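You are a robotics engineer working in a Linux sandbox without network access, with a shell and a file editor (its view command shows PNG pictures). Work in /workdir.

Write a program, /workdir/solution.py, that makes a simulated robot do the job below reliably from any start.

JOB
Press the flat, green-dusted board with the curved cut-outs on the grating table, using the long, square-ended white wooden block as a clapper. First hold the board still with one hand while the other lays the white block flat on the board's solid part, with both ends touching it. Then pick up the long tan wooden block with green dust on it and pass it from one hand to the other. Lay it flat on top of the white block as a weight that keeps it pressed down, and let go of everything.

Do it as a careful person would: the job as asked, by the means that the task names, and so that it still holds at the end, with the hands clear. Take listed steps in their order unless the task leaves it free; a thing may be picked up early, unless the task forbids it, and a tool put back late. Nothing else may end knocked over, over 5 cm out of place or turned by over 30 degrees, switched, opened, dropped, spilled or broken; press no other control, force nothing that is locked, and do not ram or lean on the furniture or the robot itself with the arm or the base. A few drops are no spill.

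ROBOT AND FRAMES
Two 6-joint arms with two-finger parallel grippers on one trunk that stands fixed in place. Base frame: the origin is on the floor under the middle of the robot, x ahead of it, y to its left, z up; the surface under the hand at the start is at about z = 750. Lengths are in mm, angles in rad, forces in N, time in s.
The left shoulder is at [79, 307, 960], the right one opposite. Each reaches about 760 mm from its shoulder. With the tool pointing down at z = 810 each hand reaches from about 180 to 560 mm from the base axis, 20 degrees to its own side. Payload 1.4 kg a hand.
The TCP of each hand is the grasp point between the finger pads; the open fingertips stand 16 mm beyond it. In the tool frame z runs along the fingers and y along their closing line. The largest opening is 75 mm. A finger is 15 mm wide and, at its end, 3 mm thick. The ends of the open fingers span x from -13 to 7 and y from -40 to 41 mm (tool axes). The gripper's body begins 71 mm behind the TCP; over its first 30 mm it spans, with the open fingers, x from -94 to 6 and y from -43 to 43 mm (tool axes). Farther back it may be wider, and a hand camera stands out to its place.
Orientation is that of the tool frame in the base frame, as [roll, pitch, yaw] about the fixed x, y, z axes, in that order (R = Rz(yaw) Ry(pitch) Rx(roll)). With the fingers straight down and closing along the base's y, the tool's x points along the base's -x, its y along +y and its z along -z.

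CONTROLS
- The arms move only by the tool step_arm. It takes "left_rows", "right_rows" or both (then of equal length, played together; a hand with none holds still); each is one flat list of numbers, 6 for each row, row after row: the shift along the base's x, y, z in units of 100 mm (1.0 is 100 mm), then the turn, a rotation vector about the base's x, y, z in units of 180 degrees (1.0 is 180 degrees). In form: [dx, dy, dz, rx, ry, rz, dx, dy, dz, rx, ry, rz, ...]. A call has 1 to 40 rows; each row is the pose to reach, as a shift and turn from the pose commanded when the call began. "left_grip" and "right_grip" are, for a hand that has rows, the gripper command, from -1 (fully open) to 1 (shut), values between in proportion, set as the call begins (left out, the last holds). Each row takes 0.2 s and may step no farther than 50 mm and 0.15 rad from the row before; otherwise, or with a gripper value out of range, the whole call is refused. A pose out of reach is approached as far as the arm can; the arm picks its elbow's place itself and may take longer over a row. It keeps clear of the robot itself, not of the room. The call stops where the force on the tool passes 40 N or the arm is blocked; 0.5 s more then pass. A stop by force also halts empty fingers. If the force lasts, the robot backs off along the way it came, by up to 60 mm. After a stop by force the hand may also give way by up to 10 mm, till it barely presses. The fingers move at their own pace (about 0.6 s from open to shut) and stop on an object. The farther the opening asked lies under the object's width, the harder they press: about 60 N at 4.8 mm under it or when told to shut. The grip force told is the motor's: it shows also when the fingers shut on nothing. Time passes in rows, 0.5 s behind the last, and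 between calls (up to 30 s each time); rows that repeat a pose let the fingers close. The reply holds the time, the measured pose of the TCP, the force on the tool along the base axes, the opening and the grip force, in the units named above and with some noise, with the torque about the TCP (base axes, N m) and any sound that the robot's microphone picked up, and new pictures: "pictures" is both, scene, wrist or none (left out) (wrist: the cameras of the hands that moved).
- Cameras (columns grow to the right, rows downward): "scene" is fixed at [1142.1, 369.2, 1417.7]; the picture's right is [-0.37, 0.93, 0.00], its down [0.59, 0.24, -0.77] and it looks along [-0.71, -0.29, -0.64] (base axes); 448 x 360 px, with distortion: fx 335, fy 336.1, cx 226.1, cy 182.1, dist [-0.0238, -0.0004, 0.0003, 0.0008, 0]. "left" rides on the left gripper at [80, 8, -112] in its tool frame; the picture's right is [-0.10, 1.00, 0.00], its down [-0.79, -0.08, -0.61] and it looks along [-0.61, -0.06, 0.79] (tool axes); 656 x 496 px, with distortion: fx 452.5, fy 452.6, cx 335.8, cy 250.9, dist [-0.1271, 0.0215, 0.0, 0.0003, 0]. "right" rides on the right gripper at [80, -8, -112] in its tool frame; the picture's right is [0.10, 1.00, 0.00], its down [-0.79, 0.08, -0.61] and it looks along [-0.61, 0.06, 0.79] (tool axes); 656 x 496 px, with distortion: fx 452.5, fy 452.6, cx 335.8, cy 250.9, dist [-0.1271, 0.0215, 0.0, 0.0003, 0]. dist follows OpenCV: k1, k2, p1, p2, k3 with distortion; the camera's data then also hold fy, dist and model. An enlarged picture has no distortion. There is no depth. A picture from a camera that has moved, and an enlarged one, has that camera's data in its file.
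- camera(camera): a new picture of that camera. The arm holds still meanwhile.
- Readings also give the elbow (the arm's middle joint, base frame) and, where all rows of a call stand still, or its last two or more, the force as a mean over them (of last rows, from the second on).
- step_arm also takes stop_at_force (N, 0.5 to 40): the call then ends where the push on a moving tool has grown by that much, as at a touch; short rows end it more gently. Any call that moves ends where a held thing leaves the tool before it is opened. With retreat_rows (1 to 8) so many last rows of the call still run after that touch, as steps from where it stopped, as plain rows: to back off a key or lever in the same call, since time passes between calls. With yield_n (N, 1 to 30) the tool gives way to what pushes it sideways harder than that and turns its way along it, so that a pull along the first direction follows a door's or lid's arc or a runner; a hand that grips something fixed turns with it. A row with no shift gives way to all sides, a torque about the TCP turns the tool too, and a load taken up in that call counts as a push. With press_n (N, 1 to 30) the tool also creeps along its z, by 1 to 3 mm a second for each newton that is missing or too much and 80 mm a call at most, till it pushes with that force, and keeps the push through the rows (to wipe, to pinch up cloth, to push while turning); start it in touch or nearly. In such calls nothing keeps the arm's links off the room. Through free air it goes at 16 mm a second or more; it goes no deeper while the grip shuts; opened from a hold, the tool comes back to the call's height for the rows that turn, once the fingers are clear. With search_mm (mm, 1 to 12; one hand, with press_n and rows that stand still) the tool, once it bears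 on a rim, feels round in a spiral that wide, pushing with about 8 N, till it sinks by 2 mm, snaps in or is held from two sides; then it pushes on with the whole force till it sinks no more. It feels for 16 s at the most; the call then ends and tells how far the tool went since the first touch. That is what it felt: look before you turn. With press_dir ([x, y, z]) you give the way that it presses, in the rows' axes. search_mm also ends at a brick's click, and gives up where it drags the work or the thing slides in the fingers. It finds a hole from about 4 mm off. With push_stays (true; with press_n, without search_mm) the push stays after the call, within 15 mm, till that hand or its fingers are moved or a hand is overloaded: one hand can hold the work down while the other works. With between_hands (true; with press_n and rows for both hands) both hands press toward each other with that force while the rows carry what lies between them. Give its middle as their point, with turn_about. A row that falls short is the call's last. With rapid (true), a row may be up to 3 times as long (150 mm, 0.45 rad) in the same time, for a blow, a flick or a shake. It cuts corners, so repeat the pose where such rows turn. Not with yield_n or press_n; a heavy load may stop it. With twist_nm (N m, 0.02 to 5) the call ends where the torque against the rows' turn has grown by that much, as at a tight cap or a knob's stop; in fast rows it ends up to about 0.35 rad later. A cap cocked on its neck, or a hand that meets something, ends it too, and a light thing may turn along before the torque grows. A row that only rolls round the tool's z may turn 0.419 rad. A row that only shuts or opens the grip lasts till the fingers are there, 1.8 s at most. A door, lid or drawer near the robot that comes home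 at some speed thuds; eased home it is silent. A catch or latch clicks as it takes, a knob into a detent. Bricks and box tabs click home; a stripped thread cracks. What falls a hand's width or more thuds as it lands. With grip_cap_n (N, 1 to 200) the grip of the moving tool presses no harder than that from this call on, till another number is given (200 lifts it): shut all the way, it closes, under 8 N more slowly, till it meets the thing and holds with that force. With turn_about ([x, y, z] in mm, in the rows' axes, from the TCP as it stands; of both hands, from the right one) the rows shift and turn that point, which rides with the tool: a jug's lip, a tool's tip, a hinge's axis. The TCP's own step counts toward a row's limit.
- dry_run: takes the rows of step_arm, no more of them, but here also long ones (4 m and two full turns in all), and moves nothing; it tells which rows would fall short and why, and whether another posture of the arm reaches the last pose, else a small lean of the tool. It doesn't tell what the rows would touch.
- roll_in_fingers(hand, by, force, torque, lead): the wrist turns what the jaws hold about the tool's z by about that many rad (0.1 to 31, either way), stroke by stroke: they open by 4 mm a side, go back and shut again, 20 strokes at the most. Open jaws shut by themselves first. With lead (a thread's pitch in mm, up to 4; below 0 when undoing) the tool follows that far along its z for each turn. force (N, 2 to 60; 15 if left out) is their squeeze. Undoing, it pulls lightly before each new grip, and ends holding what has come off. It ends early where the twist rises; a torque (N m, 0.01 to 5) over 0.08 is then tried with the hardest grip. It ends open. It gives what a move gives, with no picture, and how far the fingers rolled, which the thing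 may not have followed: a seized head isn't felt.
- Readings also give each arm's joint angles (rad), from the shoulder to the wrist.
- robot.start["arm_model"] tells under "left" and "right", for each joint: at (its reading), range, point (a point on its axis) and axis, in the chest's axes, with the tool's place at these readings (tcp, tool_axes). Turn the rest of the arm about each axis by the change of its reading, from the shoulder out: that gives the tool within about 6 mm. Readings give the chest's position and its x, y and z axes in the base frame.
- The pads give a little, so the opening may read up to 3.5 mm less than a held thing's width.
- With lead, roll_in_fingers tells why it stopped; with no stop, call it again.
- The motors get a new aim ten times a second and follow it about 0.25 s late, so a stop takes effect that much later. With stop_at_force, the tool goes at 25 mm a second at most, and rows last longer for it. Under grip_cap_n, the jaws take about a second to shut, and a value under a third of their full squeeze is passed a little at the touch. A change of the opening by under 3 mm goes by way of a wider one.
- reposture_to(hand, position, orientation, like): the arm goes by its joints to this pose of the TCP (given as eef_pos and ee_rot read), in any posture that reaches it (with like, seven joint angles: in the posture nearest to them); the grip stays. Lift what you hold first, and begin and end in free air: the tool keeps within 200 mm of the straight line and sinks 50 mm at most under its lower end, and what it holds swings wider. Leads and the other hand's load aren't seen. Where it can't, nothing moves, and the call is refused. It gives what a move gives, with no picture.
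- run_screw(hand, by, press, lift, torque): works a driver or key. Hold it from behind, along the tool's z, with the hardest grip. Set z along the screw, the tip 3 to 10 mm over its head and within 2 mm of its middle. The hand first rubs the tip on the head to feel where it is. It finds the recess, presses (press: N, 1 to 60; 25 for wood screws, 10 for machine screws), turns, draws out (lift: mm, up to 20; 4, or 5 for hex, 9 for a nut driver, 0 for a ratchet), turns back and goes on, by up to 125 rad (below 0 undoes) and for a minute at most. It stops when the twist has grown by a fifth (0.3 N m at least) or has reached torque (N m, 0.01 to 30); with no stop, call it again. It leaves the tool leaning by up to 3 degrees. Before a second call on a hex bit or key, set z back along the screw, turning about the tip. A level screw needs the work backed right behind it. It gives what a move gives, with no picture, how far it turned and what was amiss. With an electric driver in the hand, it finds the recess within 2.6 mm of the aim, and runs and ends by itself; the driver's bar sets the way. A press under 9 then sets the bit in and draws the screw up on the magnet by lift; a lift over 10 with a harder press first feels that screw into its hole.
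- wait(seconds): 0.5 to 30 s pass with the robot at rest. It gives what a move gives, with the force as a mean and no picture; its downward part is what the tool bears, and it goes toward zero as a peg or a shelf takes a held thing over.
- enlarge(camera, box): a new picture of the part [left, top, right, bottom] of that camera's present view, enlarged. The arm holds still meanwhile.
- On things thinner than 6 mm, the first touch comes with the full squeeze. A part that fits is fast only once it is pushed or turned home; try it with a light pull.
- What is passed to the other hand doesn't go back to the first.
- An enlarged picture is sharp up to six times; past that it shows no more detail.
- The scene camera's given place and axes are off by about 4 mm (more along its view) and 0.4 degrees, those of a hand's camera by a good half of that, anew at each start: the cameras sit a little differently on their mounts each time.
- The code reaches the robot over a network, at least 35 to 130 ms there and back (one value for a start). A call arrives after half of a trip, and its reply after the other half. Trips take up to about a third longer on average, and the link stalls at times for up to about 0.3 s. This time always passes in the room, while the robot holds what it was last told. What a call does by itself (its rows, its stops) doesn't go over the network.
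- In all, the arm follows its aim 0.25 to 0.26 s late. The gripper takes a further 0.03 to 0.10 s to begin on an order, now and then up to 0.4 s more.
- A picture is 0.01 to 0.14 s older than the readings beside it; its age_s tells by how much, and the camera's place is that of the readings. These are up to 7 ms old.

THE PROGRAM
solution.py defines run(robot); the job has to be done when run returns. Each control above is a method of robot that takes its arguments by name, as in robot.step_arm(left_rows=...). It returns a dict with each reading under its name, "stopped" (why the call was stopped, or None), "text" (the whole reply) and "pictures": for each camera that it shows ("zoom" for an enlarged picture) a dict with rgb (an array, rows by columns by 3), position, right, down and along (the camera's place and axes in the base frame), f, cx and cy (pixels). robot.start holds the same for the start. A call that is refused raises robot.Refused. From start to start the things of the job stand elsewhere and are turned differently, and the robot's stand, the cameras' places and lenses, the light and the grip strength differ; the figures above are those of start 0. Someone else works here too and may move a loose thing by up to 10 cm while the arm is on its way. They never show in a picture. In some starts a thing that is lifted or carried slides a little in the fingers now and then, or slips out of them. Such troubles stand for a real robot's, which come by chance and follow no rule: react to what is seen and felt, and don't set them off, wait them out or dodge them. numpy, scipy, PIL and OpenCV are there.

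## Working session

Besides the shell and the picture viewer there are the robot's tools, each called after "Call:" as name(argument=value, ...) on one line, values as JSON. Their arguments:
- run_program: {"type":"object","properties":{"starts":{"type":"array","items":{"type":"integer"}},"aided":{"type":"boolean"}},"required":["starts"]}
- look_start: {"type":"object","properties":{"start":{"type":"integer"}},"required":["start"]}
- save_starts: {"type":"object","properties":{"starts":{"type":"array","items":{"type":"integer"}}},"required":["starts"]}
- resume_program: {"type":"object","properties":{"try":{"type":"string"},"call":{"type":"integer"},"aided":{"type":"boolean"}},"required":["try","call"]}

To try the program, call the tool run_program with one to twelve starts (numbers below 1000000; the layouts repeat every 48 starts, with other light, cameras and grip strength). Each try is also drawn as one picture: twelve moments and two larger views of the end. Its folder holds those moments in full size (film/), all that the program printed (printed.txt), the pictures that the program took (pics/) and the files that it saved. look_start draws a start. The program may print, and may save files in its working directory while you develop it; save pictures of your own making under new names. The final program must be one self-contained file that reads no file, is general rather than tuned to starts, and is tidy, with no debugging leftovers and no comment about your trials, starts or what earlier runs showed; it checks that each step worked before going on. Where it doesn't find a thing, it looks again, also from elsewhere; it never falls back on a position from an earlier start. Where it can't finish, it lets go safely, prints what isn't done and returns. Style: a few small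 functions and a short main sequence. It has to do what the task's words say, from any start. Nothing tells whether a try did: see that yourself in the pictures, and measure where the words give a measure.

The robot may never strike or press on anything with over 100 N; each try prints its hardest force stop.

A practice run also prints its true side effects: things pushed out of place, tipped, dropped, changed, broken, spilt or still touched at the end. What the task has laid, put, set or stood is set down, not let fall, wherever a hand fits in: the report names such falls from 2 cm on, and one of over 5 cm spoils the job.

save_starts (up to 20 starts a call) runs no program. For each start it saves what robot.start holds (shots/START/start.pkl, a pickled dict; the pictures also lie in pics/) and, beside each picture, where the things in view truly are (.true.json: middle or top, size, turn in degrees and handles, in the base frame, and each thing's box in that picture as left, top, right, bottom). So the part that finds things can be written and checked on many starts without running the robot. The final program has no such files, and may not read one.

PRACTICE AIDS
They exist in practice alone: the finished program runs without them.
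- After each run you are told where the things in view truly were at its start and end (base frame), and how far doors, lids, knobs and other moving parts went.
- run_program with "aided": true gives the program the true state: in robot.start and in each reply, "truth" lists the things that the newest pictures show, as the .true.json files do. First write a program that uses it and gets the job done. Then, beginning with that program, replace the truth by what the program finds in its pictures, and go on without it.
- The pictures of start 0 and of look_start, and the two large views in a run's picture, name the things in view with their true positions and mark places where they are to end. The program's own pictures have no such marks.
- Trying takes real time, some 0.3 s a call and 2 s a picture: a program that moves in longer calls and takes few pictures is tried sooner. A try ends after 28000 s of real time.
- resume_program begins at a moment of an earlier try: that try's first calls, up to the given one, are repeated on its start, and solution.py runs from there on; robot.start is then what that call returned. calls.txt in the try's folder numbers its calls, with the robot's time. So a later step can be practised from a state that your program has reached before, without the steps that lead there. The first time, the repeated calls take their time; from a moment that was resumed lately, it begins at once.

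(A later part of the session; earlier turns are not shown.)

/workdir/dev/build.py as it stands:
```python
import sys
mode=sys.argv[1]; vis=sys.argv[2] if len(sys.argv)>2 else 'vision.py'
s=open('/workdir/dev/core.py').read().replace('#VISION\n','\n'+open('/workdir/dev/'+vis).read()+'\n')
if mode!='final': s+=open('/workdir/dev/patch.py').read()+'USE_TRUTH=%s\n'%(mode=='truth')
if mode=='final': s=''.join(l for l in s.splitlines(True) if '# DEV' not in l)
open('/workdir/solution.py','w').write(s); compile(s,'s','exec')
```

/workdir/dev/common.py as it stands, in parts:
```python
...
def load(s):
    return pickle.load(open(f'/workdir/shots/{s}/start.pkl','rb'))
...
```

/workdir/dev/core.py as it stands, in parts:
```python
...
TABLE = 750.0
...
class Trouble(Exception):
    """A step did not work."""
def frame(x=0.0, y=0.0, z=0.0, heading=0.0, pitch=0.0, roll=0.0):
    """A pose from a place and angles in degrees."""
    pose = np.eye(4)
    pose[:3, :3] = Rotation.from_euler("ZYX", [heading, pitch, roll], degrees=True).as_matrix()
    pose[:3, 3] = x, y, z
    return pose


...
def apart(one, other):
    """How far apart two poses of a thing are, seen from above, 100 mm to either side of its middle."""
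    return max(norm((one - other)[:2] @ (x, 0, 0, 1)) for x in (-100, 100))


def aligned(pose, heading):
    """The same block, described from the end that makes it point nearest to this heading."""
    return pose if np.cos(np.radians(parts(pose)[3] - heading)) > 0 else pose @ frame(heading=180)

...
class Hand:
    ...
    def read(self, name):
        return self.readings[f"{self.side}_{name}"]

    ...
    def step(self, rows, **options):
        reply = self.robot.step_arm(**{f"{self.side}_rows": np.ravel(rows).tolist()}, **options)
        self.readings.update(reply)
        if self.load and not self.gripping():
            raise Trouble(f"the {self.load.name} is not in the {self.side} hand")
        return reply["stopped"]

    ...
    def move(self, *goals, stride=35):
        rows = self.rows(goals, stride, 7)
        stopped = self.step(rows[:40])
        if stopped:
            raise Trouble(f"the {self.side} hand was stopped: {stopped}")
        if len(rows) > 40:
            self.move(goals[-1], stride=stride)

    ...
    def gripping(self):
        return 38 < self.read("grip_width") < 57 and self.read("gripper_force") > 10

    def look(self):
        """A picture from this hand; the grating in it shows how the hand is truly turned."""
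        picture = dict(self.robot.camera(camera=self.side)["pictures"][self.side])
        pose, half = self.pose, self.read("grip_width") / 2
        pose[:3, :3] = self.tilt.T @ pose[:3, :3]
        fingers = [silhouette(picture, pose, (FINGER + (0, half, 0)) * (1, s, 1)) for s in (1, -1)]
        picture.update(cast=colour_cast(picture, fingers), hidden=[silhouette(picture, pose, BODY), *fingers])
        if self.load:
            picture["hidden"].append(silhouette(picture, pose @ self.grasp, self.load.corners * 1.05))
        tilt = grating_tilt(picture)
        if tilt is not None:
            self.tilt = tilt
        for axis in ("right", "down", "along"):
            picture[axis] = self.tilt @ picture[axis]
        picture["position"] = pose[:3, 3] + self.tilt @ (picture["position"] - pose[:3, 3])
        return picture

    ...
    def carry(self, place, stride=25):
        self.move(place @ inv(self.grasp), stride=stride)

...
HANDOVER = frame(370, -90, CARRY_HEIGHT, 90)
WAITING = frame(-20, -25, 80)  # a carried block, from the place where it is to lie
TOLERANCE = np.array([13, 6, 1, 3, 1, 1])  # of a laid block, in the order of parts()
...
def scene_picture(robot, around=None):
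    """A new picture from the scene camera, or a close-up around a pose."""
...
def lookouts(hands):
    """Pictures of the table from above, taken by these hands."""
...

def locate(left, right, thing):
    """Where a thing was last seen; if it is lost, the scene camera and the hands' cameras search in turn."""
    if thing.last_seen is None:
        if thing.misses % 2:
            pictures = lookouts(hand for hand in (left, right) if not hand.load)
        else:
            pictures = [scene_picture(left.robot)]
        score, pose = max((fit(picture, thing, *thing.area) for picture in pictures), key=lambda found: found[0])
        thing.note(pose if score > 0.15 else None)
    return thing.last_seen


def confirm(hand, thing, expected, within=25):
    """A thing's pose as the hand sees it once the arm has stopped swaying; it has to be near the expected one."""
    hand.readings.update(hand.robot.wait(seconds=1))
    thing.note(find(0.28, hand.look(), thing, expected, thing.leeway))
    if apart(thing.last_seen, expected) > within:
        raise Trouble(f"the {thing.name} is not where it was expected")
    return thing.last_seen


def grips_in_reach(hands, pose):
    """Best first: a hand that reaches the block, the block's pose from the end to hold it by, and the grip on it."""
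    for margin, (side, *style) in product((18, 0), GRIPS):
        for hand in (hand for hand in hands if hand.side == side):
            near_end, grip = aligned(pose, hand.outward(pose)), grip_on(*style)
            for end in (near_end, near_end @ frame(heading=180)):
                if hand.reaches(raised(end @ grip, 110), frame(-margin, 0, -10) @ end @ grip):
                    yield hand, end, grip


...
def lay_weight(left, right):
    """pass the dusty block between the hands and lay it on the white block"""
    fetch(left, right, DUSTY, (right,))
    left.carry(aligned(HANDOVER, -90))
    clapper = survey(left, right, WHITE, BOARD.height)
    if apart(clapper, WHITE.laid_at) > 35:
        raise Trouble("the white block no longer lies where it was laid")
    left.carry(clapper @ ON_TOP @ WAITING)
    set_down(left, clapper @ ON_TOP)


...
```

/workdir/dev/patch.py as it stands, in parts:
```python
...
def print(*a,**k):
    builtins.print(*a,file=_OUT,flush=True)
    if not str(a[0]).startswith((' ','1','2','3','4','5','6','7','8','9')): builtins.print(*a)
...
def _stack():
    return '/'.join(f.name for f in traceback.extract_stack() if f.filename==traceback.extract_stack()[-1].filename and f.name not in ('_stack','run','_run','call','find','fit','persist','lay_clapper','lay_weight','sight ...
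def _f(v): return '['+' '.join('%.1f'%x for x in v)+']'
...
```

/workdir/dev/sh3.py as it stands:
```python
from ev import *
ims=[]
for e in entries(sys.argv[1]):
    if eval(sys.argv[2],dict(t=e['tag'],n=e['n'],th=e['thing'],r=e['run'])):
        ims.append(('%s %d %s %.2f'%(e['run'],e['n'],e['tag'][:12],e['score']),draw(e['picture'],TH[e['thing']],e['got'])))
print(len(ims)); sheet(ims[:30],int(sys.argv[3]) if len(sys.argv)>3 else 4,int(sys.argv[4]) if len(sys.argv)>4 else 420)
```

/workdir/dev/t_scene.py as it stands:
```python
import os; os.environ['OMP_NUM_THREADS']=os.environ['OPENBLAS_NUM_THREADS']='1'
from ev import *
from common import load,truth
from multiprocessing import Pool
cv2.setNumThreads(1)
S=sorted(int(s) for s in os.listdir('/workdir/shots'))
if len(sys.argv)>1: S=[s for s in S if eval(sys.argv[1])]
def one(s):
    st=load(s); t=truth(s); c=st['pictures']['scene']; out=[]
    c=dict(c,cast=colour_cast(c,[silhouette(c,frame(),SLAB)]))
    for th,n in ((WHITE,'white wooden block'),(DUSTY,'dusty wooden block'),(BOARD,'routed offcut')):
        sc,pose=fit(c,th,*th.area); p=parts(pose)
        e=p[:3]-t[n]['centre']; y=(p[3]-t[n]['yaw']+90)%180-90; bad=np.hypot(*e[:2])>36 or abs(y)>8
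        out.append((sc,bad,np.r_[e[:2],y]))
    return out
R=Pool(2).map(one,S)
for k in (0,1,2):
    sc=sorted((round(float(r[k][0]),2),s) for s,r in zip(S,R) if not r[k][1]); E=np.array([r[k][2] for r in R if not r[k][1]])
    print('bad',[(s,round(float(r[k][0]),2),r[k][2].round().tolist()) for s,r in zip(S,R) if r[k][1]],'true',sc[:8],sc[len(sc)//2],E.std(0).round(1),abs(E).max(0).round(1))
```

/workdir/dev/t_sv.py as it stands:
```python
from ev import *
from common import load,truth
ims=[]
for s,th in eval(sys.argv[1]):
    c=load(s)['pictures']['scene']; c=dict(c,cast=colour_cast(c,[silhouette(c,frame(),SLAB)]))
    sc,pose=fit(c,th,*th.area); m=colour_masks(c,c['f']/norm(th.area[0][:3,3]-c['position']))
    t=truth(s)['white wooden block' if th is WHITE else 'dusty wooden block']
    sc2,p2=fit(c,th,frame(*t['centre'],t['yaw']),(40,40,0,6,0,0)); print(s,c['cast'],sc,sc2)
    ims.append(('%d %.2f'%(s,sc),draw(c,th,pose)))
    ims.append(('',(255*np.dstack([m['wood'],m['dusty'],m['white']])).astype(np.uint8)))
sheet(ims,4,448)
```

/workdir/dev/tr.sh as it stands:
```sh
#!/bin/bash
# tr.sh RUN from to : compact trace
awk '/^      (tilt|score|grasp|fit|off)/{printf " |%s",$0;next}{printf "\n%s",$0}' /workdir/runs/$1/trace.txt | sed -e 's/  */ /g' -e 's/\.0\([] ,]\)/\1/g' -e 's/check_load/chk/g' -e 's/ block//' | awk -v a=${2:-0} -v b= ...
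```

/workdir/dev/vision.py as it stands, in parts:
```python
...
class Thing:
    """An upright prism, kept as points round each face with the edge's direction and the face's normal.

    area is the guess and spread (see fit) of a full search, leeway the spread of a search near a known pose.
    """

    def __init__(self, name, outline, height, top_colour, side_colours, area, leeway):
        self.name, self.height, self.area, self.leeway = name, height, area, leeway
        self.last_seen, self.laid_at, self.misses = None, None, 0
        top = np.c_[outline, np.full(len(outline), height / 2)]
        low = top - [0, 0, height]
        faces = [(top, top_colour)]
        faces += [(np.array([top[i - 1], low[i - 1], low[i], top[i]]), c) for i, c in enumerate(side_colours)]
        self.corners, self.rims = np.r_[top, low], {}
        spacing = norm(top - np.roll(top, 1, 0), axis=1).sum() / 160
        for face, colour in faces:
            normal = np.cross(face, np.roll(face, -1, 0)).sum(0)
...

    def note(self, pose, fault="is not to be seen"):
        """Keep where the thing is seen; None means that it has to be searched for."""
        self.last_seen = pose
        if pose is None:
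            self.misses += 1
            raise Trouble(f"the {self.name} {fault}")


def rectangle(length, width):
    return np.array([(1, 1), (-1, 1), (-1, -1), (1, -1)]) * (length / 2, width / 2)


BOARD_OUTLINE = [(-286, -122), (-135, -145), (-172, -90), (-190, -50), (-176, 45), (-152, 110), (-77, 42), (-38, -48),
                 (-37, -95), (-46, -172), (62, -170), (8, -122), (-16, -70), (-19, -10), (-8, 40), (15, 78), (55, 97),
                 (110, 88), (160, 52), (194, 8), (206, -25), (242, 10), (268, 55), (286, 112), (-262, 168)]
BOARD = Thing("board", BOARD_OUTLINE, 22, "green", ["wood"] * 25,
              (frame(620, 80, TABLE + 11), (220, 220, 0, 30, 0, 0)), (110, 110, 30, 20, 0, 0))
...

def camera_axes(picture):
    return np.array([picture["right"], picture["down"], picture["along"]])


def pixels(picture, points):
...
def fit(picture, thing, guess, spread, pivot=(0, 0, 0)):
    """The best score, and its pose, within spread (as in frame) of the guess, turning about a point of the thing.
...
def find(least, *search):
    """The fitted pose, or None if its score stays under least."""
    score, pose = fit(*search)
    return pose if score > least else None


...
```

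View /workdir/dev/a.png

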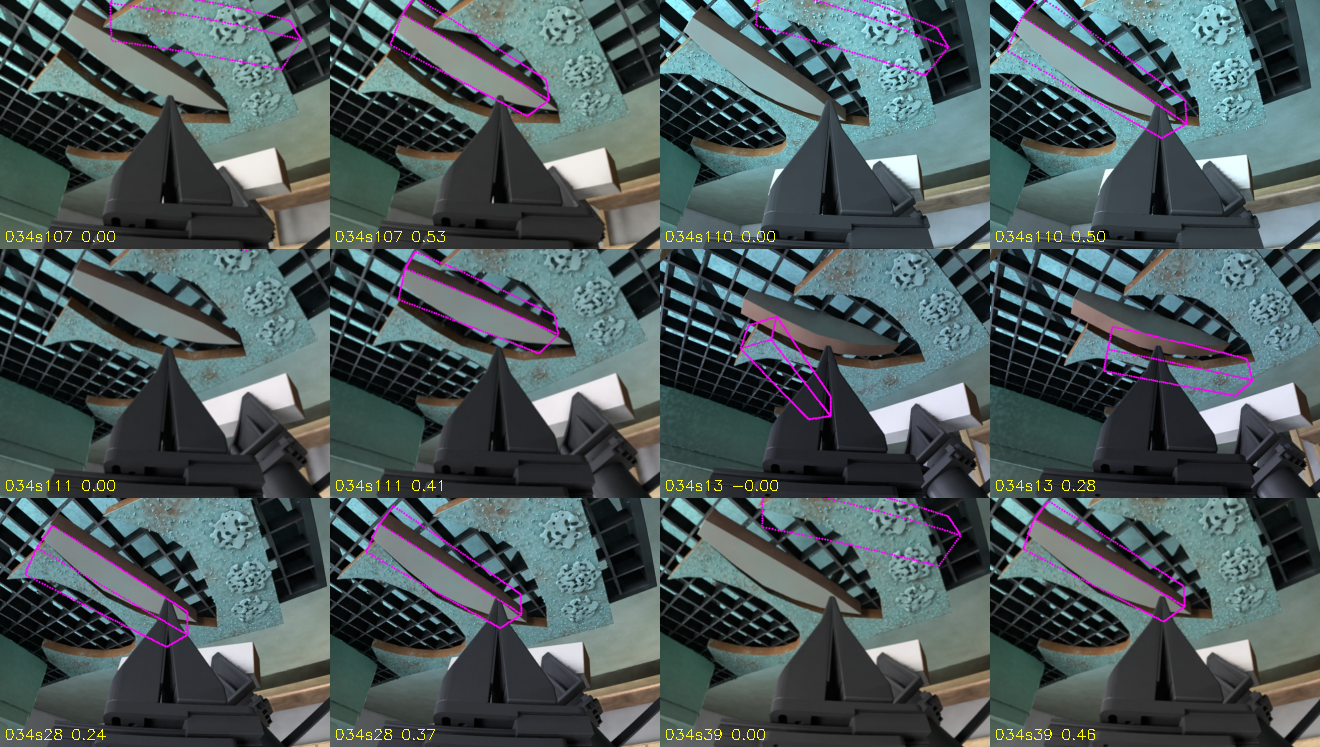

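```bash
cd /workdir/dev; cp core.py core_c7.py; cp vision.py vision_c7.py; python3 - <<'E'
v=open('vision.py').read(); c=open('core.py').read()
def rep(s,a,b):
    assert s.count(a)==1,a
    return s.replace(a,b)
v=rep(v,'''    area is the guess and spread (see fit) of a full search, leeway the spread of a search near a known pose.
    """

    def __init__(self, name, outline, height, top_colour, side_colours, area, leeway):
        self.name, self.height, self.area, self.leeway = name, height, area, leeway
''','''    A search for it begins about the point near, at headings of up to turn; a close look has to score over least.
    """

    def __init__(self, name, outline, height, top_colour, side_colours, near, turn, least):
        self.name, self.height, self.near, self.turn, self.least = name, height, near, turn, least
''')
v=rep(v,'''    def note(self, pose''','''    def search(self, picture):
        """The best fit on a stretch of the table that widens with every miss."""
        reach = min(200 + 90 * self.misses, 470)
        return fit(picture, self, frame(*self.near, TABLE + self.height / 2), (reach, reach, 0, self.turn, 0, 0))

    def note(self, pose''')
a=v.index('BOARD = Thing'); b=v.index('\n\n\ndef camera_axes')
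v=v[:a]+'''BOARD = Thing("board", BOARD_OUTLINE, 22, "green", ["wood"] * 25, near=(620, 80), turn=30, least=0.28)
WHITE = Thing("white block", rectangle(235, 50), 48, "white", ["wood", "white"] * 2, (400, -170), 100, 0.42)
DUSTY = Thing("dusty block", rectangle(228, 50), 45, "dusty", ["wood"] * 4, (400, -340), 100, 0.42)'''+v[b:]
a=c.index('def locate'); b=c.index('def grips_in_reach')
c=c[:a]+'''def locate(left, right, thing):
    """Where a thing was last seen; if it is lost, the scene camera searches and, in doubt, the hands' cameras."""
    if thing.last_seen is None:
        fits = [] if thing.misses % 2 else [thing.search(scene_picture(left.robot))]
        if not fits or fits[0][0] < 0.4:
            fits += map(thing.search, lookouts(hand for hand in (left, right) if not hand.load))
        score, pose = max(fits, key=lambda found: found[0])
        thing.note(pose if score > 0.15 else None)
    return thing.last_seen


def confirm(hand, thing, expected, within=25):
    """A thing's pose as the hand sees it once the arm has stopped swaying; it has to be near the expected one."""
    hand.readings.update(hand.robot.wait(seconds=1))
    pose = find(thing.least, hand.look(), thing, expected, (110, 110, 30, 0.4 * thing.turn + 8, 0, 0))
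    thing.note(pose if pose is not None and pose[2, 3] < TABLE + 80 else None)
    if apart(pose, expected) > within:
        raise Trouble(f"the {thing.name} is not where it was expected")
    return pose


'''+c[b:]
c=rep(c,'0.4 * thing.turn + 8','min(thing.turn, 40)')
c=rep(c,'''        if self.load and not self.gripping():
            raise Trouble(f"the {self.load.name} is not in the {self.side} hand")
''','''        if self.load:
            self.load.near = (self.pose @ self.grasp)[:2, 3]
            if not self.gripping():
                raise Trouble(f"the {self.load.name} is not in the {self.side} hand")
''')
c=rep(c,'''WAITING =''','''ASIDE = frame(260, -500, 885, -45)  # the idle right hand, below the scene camera's view of the board
WAITING =''')
c=rep(c,'''    left.carry(aligned(HANDOVER, -90))
''','''    right.move(ASIDE)
    left.carry(aligned(HANDOVER, -90))
''')
open('vision.py','w').write(v); open('core.py','w').write(c)
E
sed -i 's/sc,pose=fit(c,th,\*th.area)/sc,pose=th.search(c)/' t_scene.py t_sv.py; sed -i "s/th.area\[0\]\[:3,3\]/np.r_[th.near,770]/" t_sv.py; sed -i "s/'fetch','<genexpr>'/'fetch','search','<genexpr>'/" patch.py; python3 build.py vision; python3 t_scene.py "s in (532,538,558,511,507,505,8,536,549,11,44,500,531,3,504,26,21,12)"
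```

```text
bad [] true [(0.29, 532), (0.31, 507), (0.31, 538), (0.35, 8), (0.35, 511), (0.36, 505), (0.36, 536), (0.36, 549)] (0.37, 44) [5.3 9.5 0.9] [12.6 20.8  2.8]
bad [] true [(0.3, 511), (0.37, 500), (0.38, 531), (0.47, 3), (0.55, 44), (0.55, 558), (0.58, 505), (0.59, 21)] (0.62, 26) [5.5 7.9 0.9] [11.1 19.8  1.7]
bad [] true [(0.2, 3), (0.22, 44), (0.23, 504), (0.23, 507), (0.32, 511), (0.32, 538), (0.38, 532), (0.38, 536)] (0.41, 21) [4.6 8.7 0.5] [11.4 29.6  1.5]
```

Call:
run_program(starts=[505,511,507,512,532,536,538,547,549,555,558,520], aided=true)

```text
start 505: the program ran to its end; ended at 305 s after 177 calls; force stops 0; side effects: none; picture: runs/037_start505/film.png
truly, at the start (base frame, mm): routed offcut middle [719.0, 107.0, 761.0], turned 180.0 degrees; white wooden block middle [448.0, -151.0, 774.0], turned 12.0 degrees; dusty wooden block middle [379.0, -332.0, 772.0], turned 101.0 degrees
truly, at the end (base frame, mm): routed offcut middle [718.0, 107.0, 761.0], turned 180.0 degrees; white wooden block middle [651.0, 224.0, 796.0], turned 175.0 degrees; dusty wooden block middle [646.0, 225.0, 842.0], turned -5.0 degrees; wood file middle [618.0, -598.0, 765.0], turned -81.0 degrees; medium hex key middle [537.0, -680.0, 754.0], turned -174.0 degrees; steel rule middle [441.0, -722.0, 751.0], turned 94.0 degrees
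white block right [ 390. -167.  778.   12.  -28.    0.]
dusty block right [ 366. -262.  776.  -78.  -28.    0.]

start 511: the program ran to its end; ended at 726 s after 437 calls; force stops 0; side effects: none; picture: runs/037_start511/film.png
truly, at the start (base frame, mm): routed offcut middle [584.0, 7.0, 761.0], turned -180.0 degrees; white wooden block middle [265.0, -298.0, 774.0], turned -73.0 degrees; dusty wooden block middle [428.0, -478.0, 772.0], turned -172.0 degrees; thin wooden sliver middle [476.0, -87.0, 764.0], turned 180.0 degrees
truly, at the end (base frame, mm): routed offcut middle [584.0, 7.0, 761.0], turned 180.0 degrees; white wooden block middle [506.0, 125.0, 796.0], turned -6.0 degrees; dusty wooden block middle [503.0, 122.0, 842.0], turned -6.0 degrees; wood file middle [484.0, -698.0, 765.0], turned -81.0 degrees; thin wooden sliver middle [476.0, -87.0, 764.0], turned 180.0 degrees; white foam scrap middle [563.0, -628.0, 764.0], turned -168.0 degrees
white block left [ 249. -256.  778.  -73.  -30.   -0.]
Trouble: the white block is not where the scene camera should show it.
Trouble: the white block is not where the scene camera should show it.
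Trouble: the white block is not where the scene camera should show it.
Trouble: the white block is not where the scene camera should show it.
Trouble: the white block is not where the scene camera should show it.
Trouble: the white block is not where the scene camera should show it.
Trouble: the white block is not where the scene camera should show it.
Trouble: the white block is not where the scene camera should show it.
Trouble: the white block is not where the scene camera should show it.
dusty block right [ 366. -489.  776.    8.  -28.    0.]

start 507: the program ran to its end; ended at 306 s after 181 calls; force stops 0; side effects: none; picture: runs/037_start507/film.png
truly, at the start (base frame, mm): routed offcut middle [620.0, 102.0, 761.0], turned 180.0 degrees; white wooden block middle [374.0, -120.0, 774.0], turned 180.0 degrees; dusty wooden block middle [325.0, -289.0, 772.0], turned 161.0 degrees; thin wooden sliver middle [491.0, 47.0, 764.0], turned 180.0 degrees; wood file middle [528.0, -598.0, 765.0], turned -81.0 degrees
truly, at the end (base frame, mm): routed offcut middle [620.0, 102.0, 761.0], turned 180.0 degrees; white wooden block middle [557.0, 229.0, 797.0], turned 173.0 degrees; dusty wooden block middle [559.0, 225.0, 844.0], turned -7.0 degrees; wood file middle [528.0, -598.0, 765.0], turned -81.0 degrees; medium hex key middle [447.0, -680.0, 754.0], turned -174.0 degrees; white foam scrap middle [607.0, -528.0, 764.0], turned -168.0 degrees; steel rule middle [351.0, -722.0, 751.0], turned 94.0 degrees; thin wooden sliver middle [491.0, 47.0, 764.0], turned -180.0 degrees
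white block left [ 329. -124.  778.   -0.  -22.    0.]
Trouble: the white block is not in the left hand.
white block left [ 344. -113.  778.  -13.  -30.    0.]
dusty block right [ 252. -261.  776.  -20.   -8.    0.]

start 512: the program ran to its end; ended at 262 s after 155 calls; force stops 0; side effects: none; picture: runs/037_start512/film.png
truly, at the start (base frame, mm): routed offcut middle [666.0, 57.0, 761.0], turned 180.0 degrees; white wooden block middle [383.0, -208.0, 774.0], turned -177.0 degrees; dusty wooden block middle [472.0, -384.0, 772.0], turned -41.0 degrees; thin wooden sliver middle [550.0, 20.0, 764.0], turned 180.0 degrees
truly, at the end (base frame, mm): routed offcut middle [666.0, 57.0, 761.0], turned 180.0 degrees; white wooden block middle [609.0, 179.0, 796.0], turned -7.0 degrees; dusty wooden block middle [604.0, 177.0, 842.0], turned 174.0 degrees; wood file middle [565.0, -648.0, 765.0], turned -81.0 degrees; medium hex key middle [484.0, -730.0, 754.0], turned -174.0 degrees; white foam scrap middle [644.0, -578.0, 764.0], turned -168.0 degrees
white block right [ 306. -208.  778.    2.   -8.   -0.]
dusty block right [ 422. -336.  776.  -41.  -28.    0.]

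start 532: the program ran to its end; ended at 291 s after 174 calls; force stops 0; side effects: none; picture: runs/037_start532/film.png
truly, at the start (base frame, mm): routed offcut middle [584.0, 40.0, 761.0], turned 180.0 degrees; white wooden block middle [385.0, -240.0, 774.0], turned 179.0 degrees; dusty wooden block middle [448.0, -428.0, 772.0], turned 161.0 degrees; thin wooden sliver middle [476.0, -69.0, 764.0], turned 180.0 degrees; wood file middle [484.0, -664.0, 765.0], turned -81.0 degrees
truly, at the end (base frame, mm): routed offcut middle [584.0, 40.0, 761.0], turned 180.0 degrees; white wooden block middle [511.0, 164.0, 796.0], turned -7.0 degrees; dusty wooden block middle [509.0, 170.0, 842.0], turned -7.0 degrees; wood file middle [484.0, -664.0, 765.0], turned -81.0 degrees; white foam scrap middle [563.0, -594.0, 764.0], turned -168.0 degrees; thin wooden sliver middle [476.0, -69.0, 764.0], turned 180.0 degrees; medium hex key middle [403.0, -746.0, 754.0], turned -174.0 degrees
white block right [ 309. -244.  778.   -1.   -8.    0.]
dusty block right [ 383. -420.  776.  -18.  -28.    0.]

start 536: the program ran to its end; ended at 266 s after 159 calls; force stops 0; side effects: none; picture: runs/037_start536/film.png
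truly, at the start (base frame, mm): routed offcut middle [620.0, 57.0, 761.0], turned 180.0 degrees; white wooden block middle [372.0, -214.0, 774.0], turned 3.0 degrees; dusty wooden block middle [531.0, -338.0, 772.0], turned 1.0 degrees; thin wooden sliver middle [495.0, 5.0, 764.0], turned 180.0 degrees
truly, at the end (base frame, mm): routed offcut middle [620.0, 57.0, 761.0], turned 180.0 degrees; white wooden block middle [551.0, 181.0, 796.0], turned 173.0 degrees; dusty wooden block middle [549.0, 181.0, 842.0], turned 173.0 degrees; wood file middle [520.0, -648.0, 765.0], turned -81.0 degrees; white foam scrap middle [599.0, -578.0, 764.0], turned -168.0 degrees; medium hex key middle [439.0, -730.0, 754.0], turned -174.0 degrees
white block right [ 297. -224.  778.    3.   -8.    0.]
dusty block right [ 480. -335.  776.    2.  -28.    0.]

start 538: the program ran to its end; ended at 268 s after 162 calls; force stops 0; side effects: none; picture: runs/037_start538/film.png
truly, at the start (base frame, mm): routed offcut middle [616.0, 52.0, 761.0], turned 180.0 degrees; white wooden block middle [346.0, -203.0, 774.0], turned -168.0 degrees; dusty wooden block middle [317.0, -374.0, 772.0], turned -25.0 degrees; thin wooden sliver middle [487.0, -3.0, 764.0], turned 180.0 degrees; wood file middle [524.0, -648.0, 765.0], turned -81.0 degrees
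truly, at the end (base frame, mm): routed offcut middle [616.0, 52.0, 761.0], turned 180.0 degrees; white wooden block middle [554.0, 171.0, 796.0], turned -7.0 degrees; dusty wooden block middle [553.0, 166.0, 842.0], turned 172.0 degrees; wood file middle [524.0, -648.0, 765.0], turned -81.0 degrees; white foam scrap middle [603.0, -578.0, 764.0], turned -168.0 degrees; medium hex key middle [443.0, -730.0, 754.0], turned -174.0 degrees
white block right [ 270. -222.  778.   12.   -8.    0.]
dusty block right [ 253. -344.  776.  -25.   -8.   -0.]

start 547: the program ran to its end; ended at 232 s after 127 calls; force stops 0; side effects: none; picture: runs/037_start547/film.png
truly, at the start (base frame, mm): routed offcut middle [672.0, 167.0, 761.0], turned 180.0 degrees; white wooden block middle [470.0, -67.0, 774.0], turned -178.0 degrees; dusty wooden block middle [483.0, -281.0, 772.0], turned -29.0 degrees; thin wooden sliver middle [540.0, 90.0, 764.0], turned 180.0 degrees
truly, at the end (base frame, mm): routed offcut middle [672.0, 167.0, 761.0], turned 180.0 degrees; white wooden block middle [603.0, 294.0, 796.0], turned 173.0 degrees; dusty wooden block middle [603.0, 298.0, 842.0], turned 173.0 degrees; wood file middle [590.0, -548.0, 765.0], turned -81.0 degrees; medium hex key middle [509.0, -630.0, 754.0], turned -174.0 degrees; steel rule middle [413.0, -672.0, 751.0], turned 94.0 degrees; thin wooden sliver middle [539.0, 105.0, 764.0], turned 178.0 degrees; white foam scrap middle [669.0, -478.0, 764.0], turned -168.0 degrees
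white block left [424. -65. 778.   1. -30.  -0.]
dusty block right [ 419. -253.  776.  -29.  -28.    0.]

start 549: the program ran to its end; ended at 226 s after 130 calls; force stops 0; side effects: none; picture: runs/037_start549/film.png
truly, at the start (base frame, mm): routed offcut middle [670.0, 157.0, 761.0], turned 180.0 degrees; white wooden block middle [363.0, -103.0, 774.0], turned 167.0 degrees; dusty wooden block middle [418.0, -304.0, 772.0], turned -145.0 degrees; thin wooden sliver middle [545.0, 105.0, 764.0], turned 180.0 degrees
truly, at the end (base frame, mm): routed offcut middle [670.0, 157.0, 761.0], turned 180.0 degrees; white wooden block middle [602.0, 288.0, 796.0], turned 175.0 degrees; dusty wooden block middle [599.0, 295.0, 842.0], turned -6.0 degrees; wood file middle [569.0, -548.0, 765.0], turned -81.0 degrees; medium hex key middle [488.0, -630.0, 754.0], turned -174.0 degrees; steel rule middle [392.0, -672.0, 751.0], turned 94.0 degrees; white foam scrap middle [648.0, -478.0, 764.0], turned -168.0 degrees; thin wooden sliver middle [545.0, 105.0, 764.0], turned 180.0 degrees
white block left [318. -96. 778. -12. -22.  -0.]
dusty block right [ 368. -340.  776.   35.  -28.    0.]

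start 555: the program ran to its end; ended at 389 s after 235 calls; force stops 0; side effects: none; picture: runs/037_start555/film.png
truly, at the start (base frame, mm): routed offcut middle [620.0, 102.0, 761.0], turned 180.0 degrees; white wooden block middle [374.0, -120.0, 774.0], turned 180.0 degrees; dusty wooden block middle [325.0, -289.0, 772.0], turned 161.0 degrees; thin wooden sliver middle [491.0, 47.0, 764.0], turned 180.0 degrees
truly, at the end (base frame, mm): routed offcut middle [620.0, 106.0, 761.0], turned 179.0 degrees; white wooden block middle [554.0, 235.0, 796.0], turned 173.0 degrees; dusty wooden block middle [550.0, 231.0, 842.0], turned -9.0 degrees; wood file middle [528.0, -598.0, 765.0], turned -81.0 degrees; medium hex key middle [447.0, -680.0, 754.0], turned -174.0 degrees; white foam scrap middle [607.0, -528.0, 764.0], turned -168.0 degrees; steel rule middle [351.0, -722.0, 751.0], turned 94.0 degrees; thin wooden sliver middle [491.0, 47.0, 764.0], turned 180.0 degrees
white block left [ 332. -121.  778.    1.  -22.   -0.]
Trouble: the white block is not in the left hand.
white block left [ 325. -108.  778.   -2.  -22.    0.]
Trouble: the white block is not in the left hand.
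white block left [318. -45. 778. -11. -10.   0.]
Trouble: the white block is not in the left hand.
white block left [308. -38. 778. -12. -10.   0.]
dusty block right [ 263. -257.  776.  -20.   -8.    0.]

start 558: the program ran to its end; ended at 260 s after 153 calls; force stops 0; side effects: none; picture: runs/037_start558/film.png
truly, at the start (base frame, mm): routed offcut middle [551.0, 102.0, 761.0], turned 180.0 degrees; white wooden block middle [342.0, -147.0, 774.0], turned 9.0 degrees; dusty wooden block middle [348.0, -316.0, 772.0], turned -114.0 degrees; thin wooden sliver middle [466.0, 47.0, 764.0], turned 180.0 degrees
truly, at the end (base frame, mm): routed offcut middle [551.0, 103.0, 761.0], turned 180.0 degrees; white wooden block middle [483.0, 230.0, 796.0], turned 173.0 degrees; dusty wooden block middle [478.0, 230.0, 842.0], turned -6.0 degrees; wood file middle [443.0, -598.0, 765.0], turned -81.0 degrees; white foam scrap middle [522.0, -528.0, 764.0], turned -168.0 degrees; medium hex key middle [362.0, -680.0, 754.0], turned -174.0 degrees; steel rule middle [266.0, -722.0, 751.0], turned 94.0 degrees; thin wooden sliver middle [466.0, 47.0, 764.0], turned 180.0 degrees
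white block right [ 265. -180.  778.   10.   -8.    0.]
dusty block right [ 319. -384.  776.   65.  -28.   -0.]

start 520: the program ran to its end; ended at 284 s after 165 calls; force stops 0; side effects: none; picture: runs/037_start520/film.png
truly, at the start (base frame, mm): routed offcut middle [659.0, 57.0, 761.0], turned 180.0 degrees; white wooden block middle [486.0, -214.0, 774.0], turned -18.0 degrees; dusty wooden block middle [423.0, -439.0, 772.0], turned -15.0 degrees; thin wooden sliver middle [576.0, -16.0, 764.0], turned 169.0 degrees
truly, at the end (base frame, mm): routed offcut middle [659.0, 57.0, 761.0], turned 180.0 degrees; white wooden block middle [591.0, 179.0, 796.0], turned 175.0 degrees; dusty wooden block middle [585.0, 180.0, 842.0], turned 175.0 degrees; wood file middle [559.0, -648.0, 765.0], turned -81.0 degrees; white foam scrap middle [638.0, -578.0, 764.0], turned -168.0 degrees; medium hex key middle [478.0, -730.0, 754.0], turned -174.0 degrees
white block right [ 428. -199.  778.  -17.  -28.    0.]
dusty block right [ 364. -426.  776.  -16.  -28.    0.]
Trouble: the dusty block is not where it was expected.
dusty block right [ 460. -441.  772.  -16.  -28.    0.]
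```

```bash
cd /workdir/dev; grep "fit \|Trouble" /workdir/runs/037_start511/trace.txt | grep -v "fit \(pick\|check_hold\|hold_board\|pass_over\)" | cut -c1-130 | sed -n '1,14p;75,95p'; python3 sh3.py 037_start511 "th!='dusty block' and t.split('/')[-1] in ('take_aim','lies_right','survey') and (n<110 or n>330)" 4 400; python3 - <<'E'
import pickle
L=pickle.load(open('/workdir/runs/037_start547/log.pkl','rb'))
last=None
for e in L:
    if e['kind']=='pic':
        for t in e['reply'].get('truth') or []:
            if 'sliver' in t['name'] and t['centre']!=last: last=t['centre']; print(e['n'],e['tag'],last,t['yaw'])
E
```

```text
      fit locate board 0.34 [586.1 26.2 761.0 -0.3 0.0 0.0] err [2.1 19.2 0.0 -0.3] tilt 0
      fit locate board 0.64 [571.4 4.6 761.0 -1.3 0.0 0.0] err [-12.6 -2.4 0.0 -1.3] tilt 0
      fit locate board 0.68 [590.1 5.4 761.0 -0.7 0.0 0.0] err [6.1 -1.6 0.0 -0.7] tilt 0
      fit locate board 0.69 [583.3 -7.2 761.0 -3.3 0.0 0.0] err [-0.7 -14.2 0.0 -3.3] tilt 0
      fit locate board 0.68 [580.5 6.9 761.0 -0.7 0.0 0.0] err [-3.5 -0.1 0.0 -0.7] tilt 0
      fit locate white block 0.27 [267.3 -289.4 774.0 -73.6 0.0 0.0] err [2.3 8.6 0.0 -0.6] tilt 0
      fit locate white block 0.11 [442.4 -102.0 774.0 -84.2 0.0 0.0] err [177.4 196.0 0.0 -11.2] tilt 0
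      fit locate white block 0.16 [600.0 -160.8 774.0 14.5 0.0 0.0] err [335.0 137.2 0.0 87.5] tilt 0
      fit locate white block 0.75 [261.8 -299.5 774.0 -73.4 0.0 0.0] err [-3.2 -1.5 0.0 -0.4] tilt 0
      fit locate white block 0.20 [253.7 -267.5 774.0 -73.1 0.0 0.0] err [-11.3 30.5 0.0 -0.1] tilt 0
      fit survey board 0.42 [585.1 25.0 761.0 -0.7 0.0 0.0] err [1.1 18.0 0.0 -0.7] tilt 0
      fit survey board 0.34 [583.1 22.1 761.0 1.1 0.0 0.0] err [-0.9 15.1 0.0 1.1] tilt 0
      fit set_down white block 0.91 [486.9 119.4 866.8 -8.4 5.4 0.7] err [9.9 -1.6 -5.2 -0.4] tilt 6
      fit take_aim white block 0.88 [515.0 139.9 849.9 -4.8 -0.7 -0.7] err [10.0 -1.1 -5.1 0.2] tilt 1
      fit set_down white block 0.37 [509.2 157.4 849.4 -6.7 -0.7 -0.3] err [5.2 18.4 -5.6 0.3] tilt 1
      fit take_aim white block 0.83 [515.8 130.6 810.4 -4.7 1.1 0.0] err [9.8 -2.4 -5.6 0.3] tilt 1
      fit set_down white block 0.25 [510.6 150.4 810.2 -4.6 1.1 0.0] err [4.6 17.4 -5.8 0.4] tilt 1
      fit set_down white block 0.89 [521.7 121.5 788.5 -5.1 2.1 0.3] err [9.7 -2.5 -7.5 -0.1] tilt 0
      fit set_down white block 0.19 [514.9 138.6 796.0 -5.4 0.0 0.0] err [2.9 14.6 0.0 -0.4] tilt 0
Trouble: the white block is not where the scene camera should show it.
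      fit survey board 0.49 [586.3 25.1 761.0 -0.6 0.0 0.0] err [2.3 18.1 0.0 -0.6] tilt 0
      fit survey board 0.35 [582.3 22.8 761.0 1.1 0.0 0.0] err [-1.7 15.8 0.0 1.1] tilt 0
      fit set_down white block 0.93 [502.1 124.9 879.6 -5.7 -1.0 -0.5] err [11.1 -1.1 -5.4 1.3] tilt 2
      fit take_aim white block 0.82 [512.6 138.6 849.0 -6.4 -0.4 0.8] err [11.6 -1.4 -6.0 -0.4] tilt 2
      fit set_down white block 0.35 [506.2 159.1 849.2 -5.9 -0.4 0.8] err [5.2 19.1 -5.8 0.1] tilt 2
      fit take_aim white block 0.89 [517.3 128.9 810.0 -5.5 1.6 -0.2] err [10.3 -4.1 -7.0 -0.5] tilt 1
      fit set_down white block 0.22 [511.2 151.7 810.2 -3.1 1.6 -0.1] err [3.2 19.7 -7.8 1.9] tilt 1
      fit set_down white block 0.91 [524.6 119.7 791.6 -5.9 0.5 -0.3] err [10.6 -1.3 -4.4 1.1] tilt 1
      fit set_down white block 0.17 [519.2 135.8 796.0 -7.0 0.0 0.0] err [5.2 14.8 0.0 0.0] tilt 1
Trouble: the white block is not where the scene camera should show it.
      fit survey board 0.45 [586.1 25.9 761.0 -0.9 0.0 0.0] err [2.1 18.9 0.0 -0.9] tilt 0
      fit survey board 0.35 [585.0 22.6 761.0 1.0 0.0 0.0] err [1.0 15.6 0.0 1.0] tilt 0
      fit set_down white block 1.00 [502.2 122.4 878.4 -8.4 -0.0 -1.5] err [11.2 -3.6 -3.6 -0.4] tilt 1
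      fit take_aim white block 0.96 [516.0 139.5 850.2 -5.0 -1.4 0.0] err [12.0 0.5 -3.8 1.0] tilt 1
      fit set_down white block 0.39 [510.5 157.0 850.0 -6.7 -1.4 0.1] err [6.5 17.0 -4.0 -0.7] tilt 1
17
5 locate/scene_picture [540.0, 90.0, 764.0] 180.0
33 pick/check_hold/check_load/look [539.0, 105.0, 764.0] 178.0
```

View /workdir/dev/a.png

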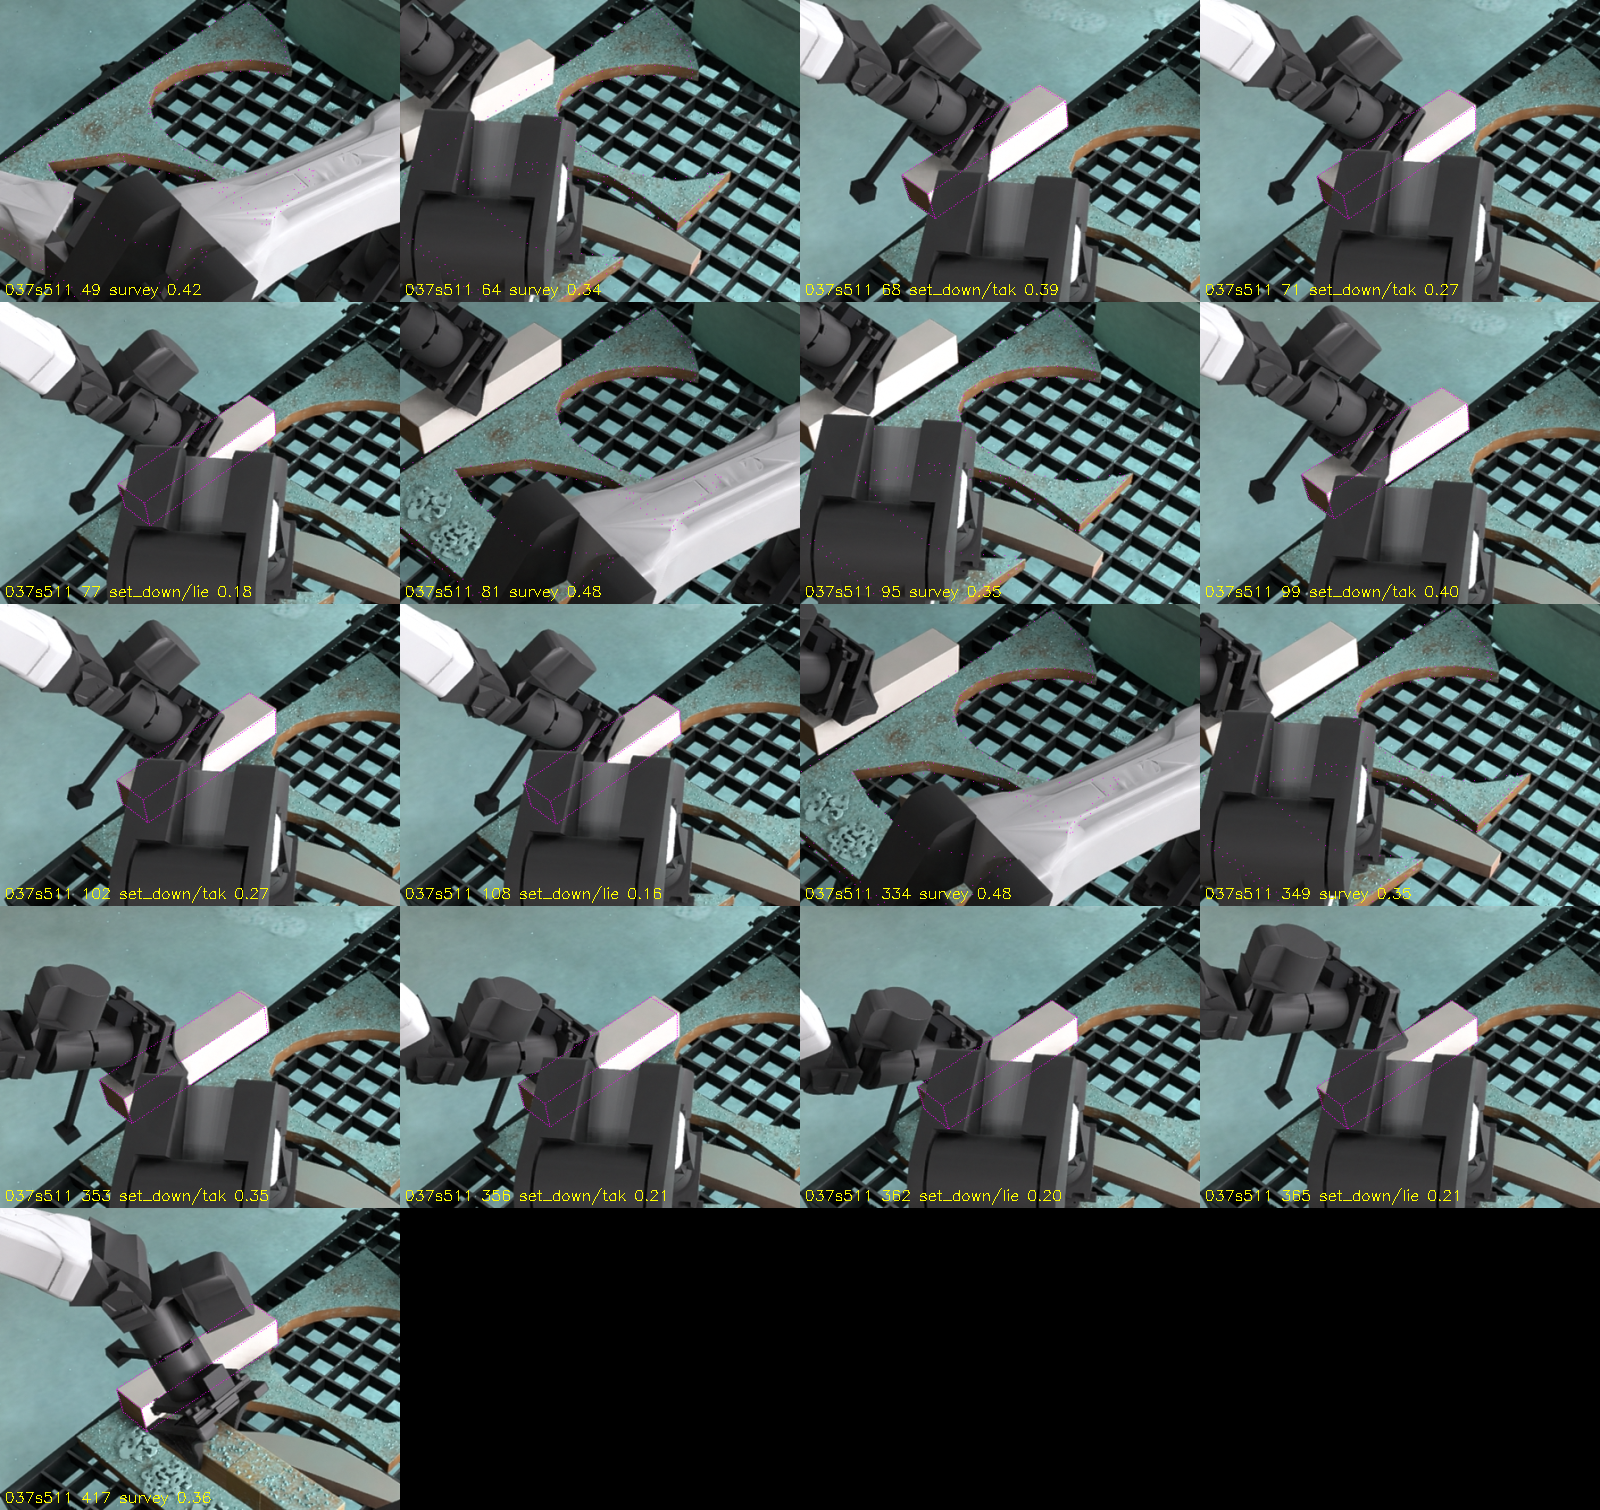

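```bash
cd /workdir/dev; ./tr.sh 037_start547 18 36 250 | grep -v "^ *dry"; python3 - <<'E'
import pickle
L=pickle.load(open('/workdir/runs/037_start547/log.pkl','rb'))
for e in L:
    if e['kind']=='pic' and 15<e['n']<36:
        print(e['n'],[(t['name'][:5],t['centre'],t['yaw'],t['tilt']) for t in e['reply'].get('truth') or [] if t['name'][:7] in ('white w','thin wo')])
E
python3 sh3.py 037_start547 "15<n<34 and th=='white block'" 4 400
```

```text
 18 34 locate/lookouts/park/move R p[320.5 -379.9 988.9] F[-4.7 2.2 -2.9] w75 0 
white left [424. -65. 778. 1. -30. -0.]
 20 35 pick/release/fingers L p[317.7 377.1 991.2] F[-2.4 -0.8 -2] w75 0 
 21 38.5 pick/move L p[425.6 -63 892.7] F[0 1.1 -0.3] w75 0 | tilt [-0.8 -1.3 -0.7] 4203 | fit pick white 0.97 [472.8 -63.7 776.3 1.6 0 0] err [2.8 3.3 2.3 -0.4] tilt 0
 24 43.9 pick/move L p[429.9 -66.8 848.1] F[1.6 -0.7 1.4] w75 0 | tilt [-0.8 -1. -0.7] 3934 | fit pick white 0.98 [472.8 -64 775 1.7 0 0] err [2.8 3 1 -0.3] tilt 0
 27 50.1 pick/settle L p[427.7 -65.7 827.4] F[1.4 -1.4 2.2] w75 0 | tilt [-0.7 -1.1 -0.6] 3705 | fit pick white 0.98 [472.8 -63.8 774.8 1.8 0 0] err [2.8 3.2 0.8 -0.2] tilt 0
 30 57 pick/settle L p[428.8 -66.6 778.9] F[0.2 -0.7 1.8] w75 0 
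 31 58.5 pick/take/fingers L p[428.4 -66.6 778.8] F[-1.9 3 2.4] w49.6 51 
 32 60.6 pick/lift/carry/move L p[417.9 -56.4 866.3] F[0.9 0.8 -6.5] w49.6 50 | tilt [-0.6 -1.1 -0.7] 2539 | fit check_hold white 0.89 [461.7 -55.5 859 1.9 2.9 3.3] err [2.7 2.5 2 -0.1] tilt 5 | grasp [-44.1 0.9 5. 0.1 -29.4 0.3] | fit survey board 0
 35 67.4 carry/move L p[525.2 270.1 894] F[-2.8 0.3 -0.8] w49.6 50 
 36 68.6 hold_board/fingers R p[321 -380 989.7] F[-0.6 -0.2 -1.2] w0 38 
16 [('white', [470.0, -67.0, 774.0], -178.0, 0), ('thin ', [540.0, 90.0, 764.0], 180.0, 0)]
23 [('white', [470.0, -67.0, 774.0], -178.0, 0), ('thin ', [540.0, 90.0, 764.0], 180.0, 0)]
26 [('white', [470.0, -67.0, 774.0], -178.0, 0), ('thin ', [540.0, 90.0, 764.0], 180.0, 0)]
29 [('white', [470.0, -67.0, 774.0], -178.0, 0), ('thin ', [540.0, 90.0, 764.0], 180.0, 0)]
33 [('white', [459.0, -58.0, 857.0], -178.0, 5), ('thin ', [539.0, 105.0, 764.0], 178.0, 0)]
34 [('white', [459.0, -59.0, 857.0], -178.0, 5), ('thin ', [539.0, 105.0, 764.0], 178.0, 0)]
5
```

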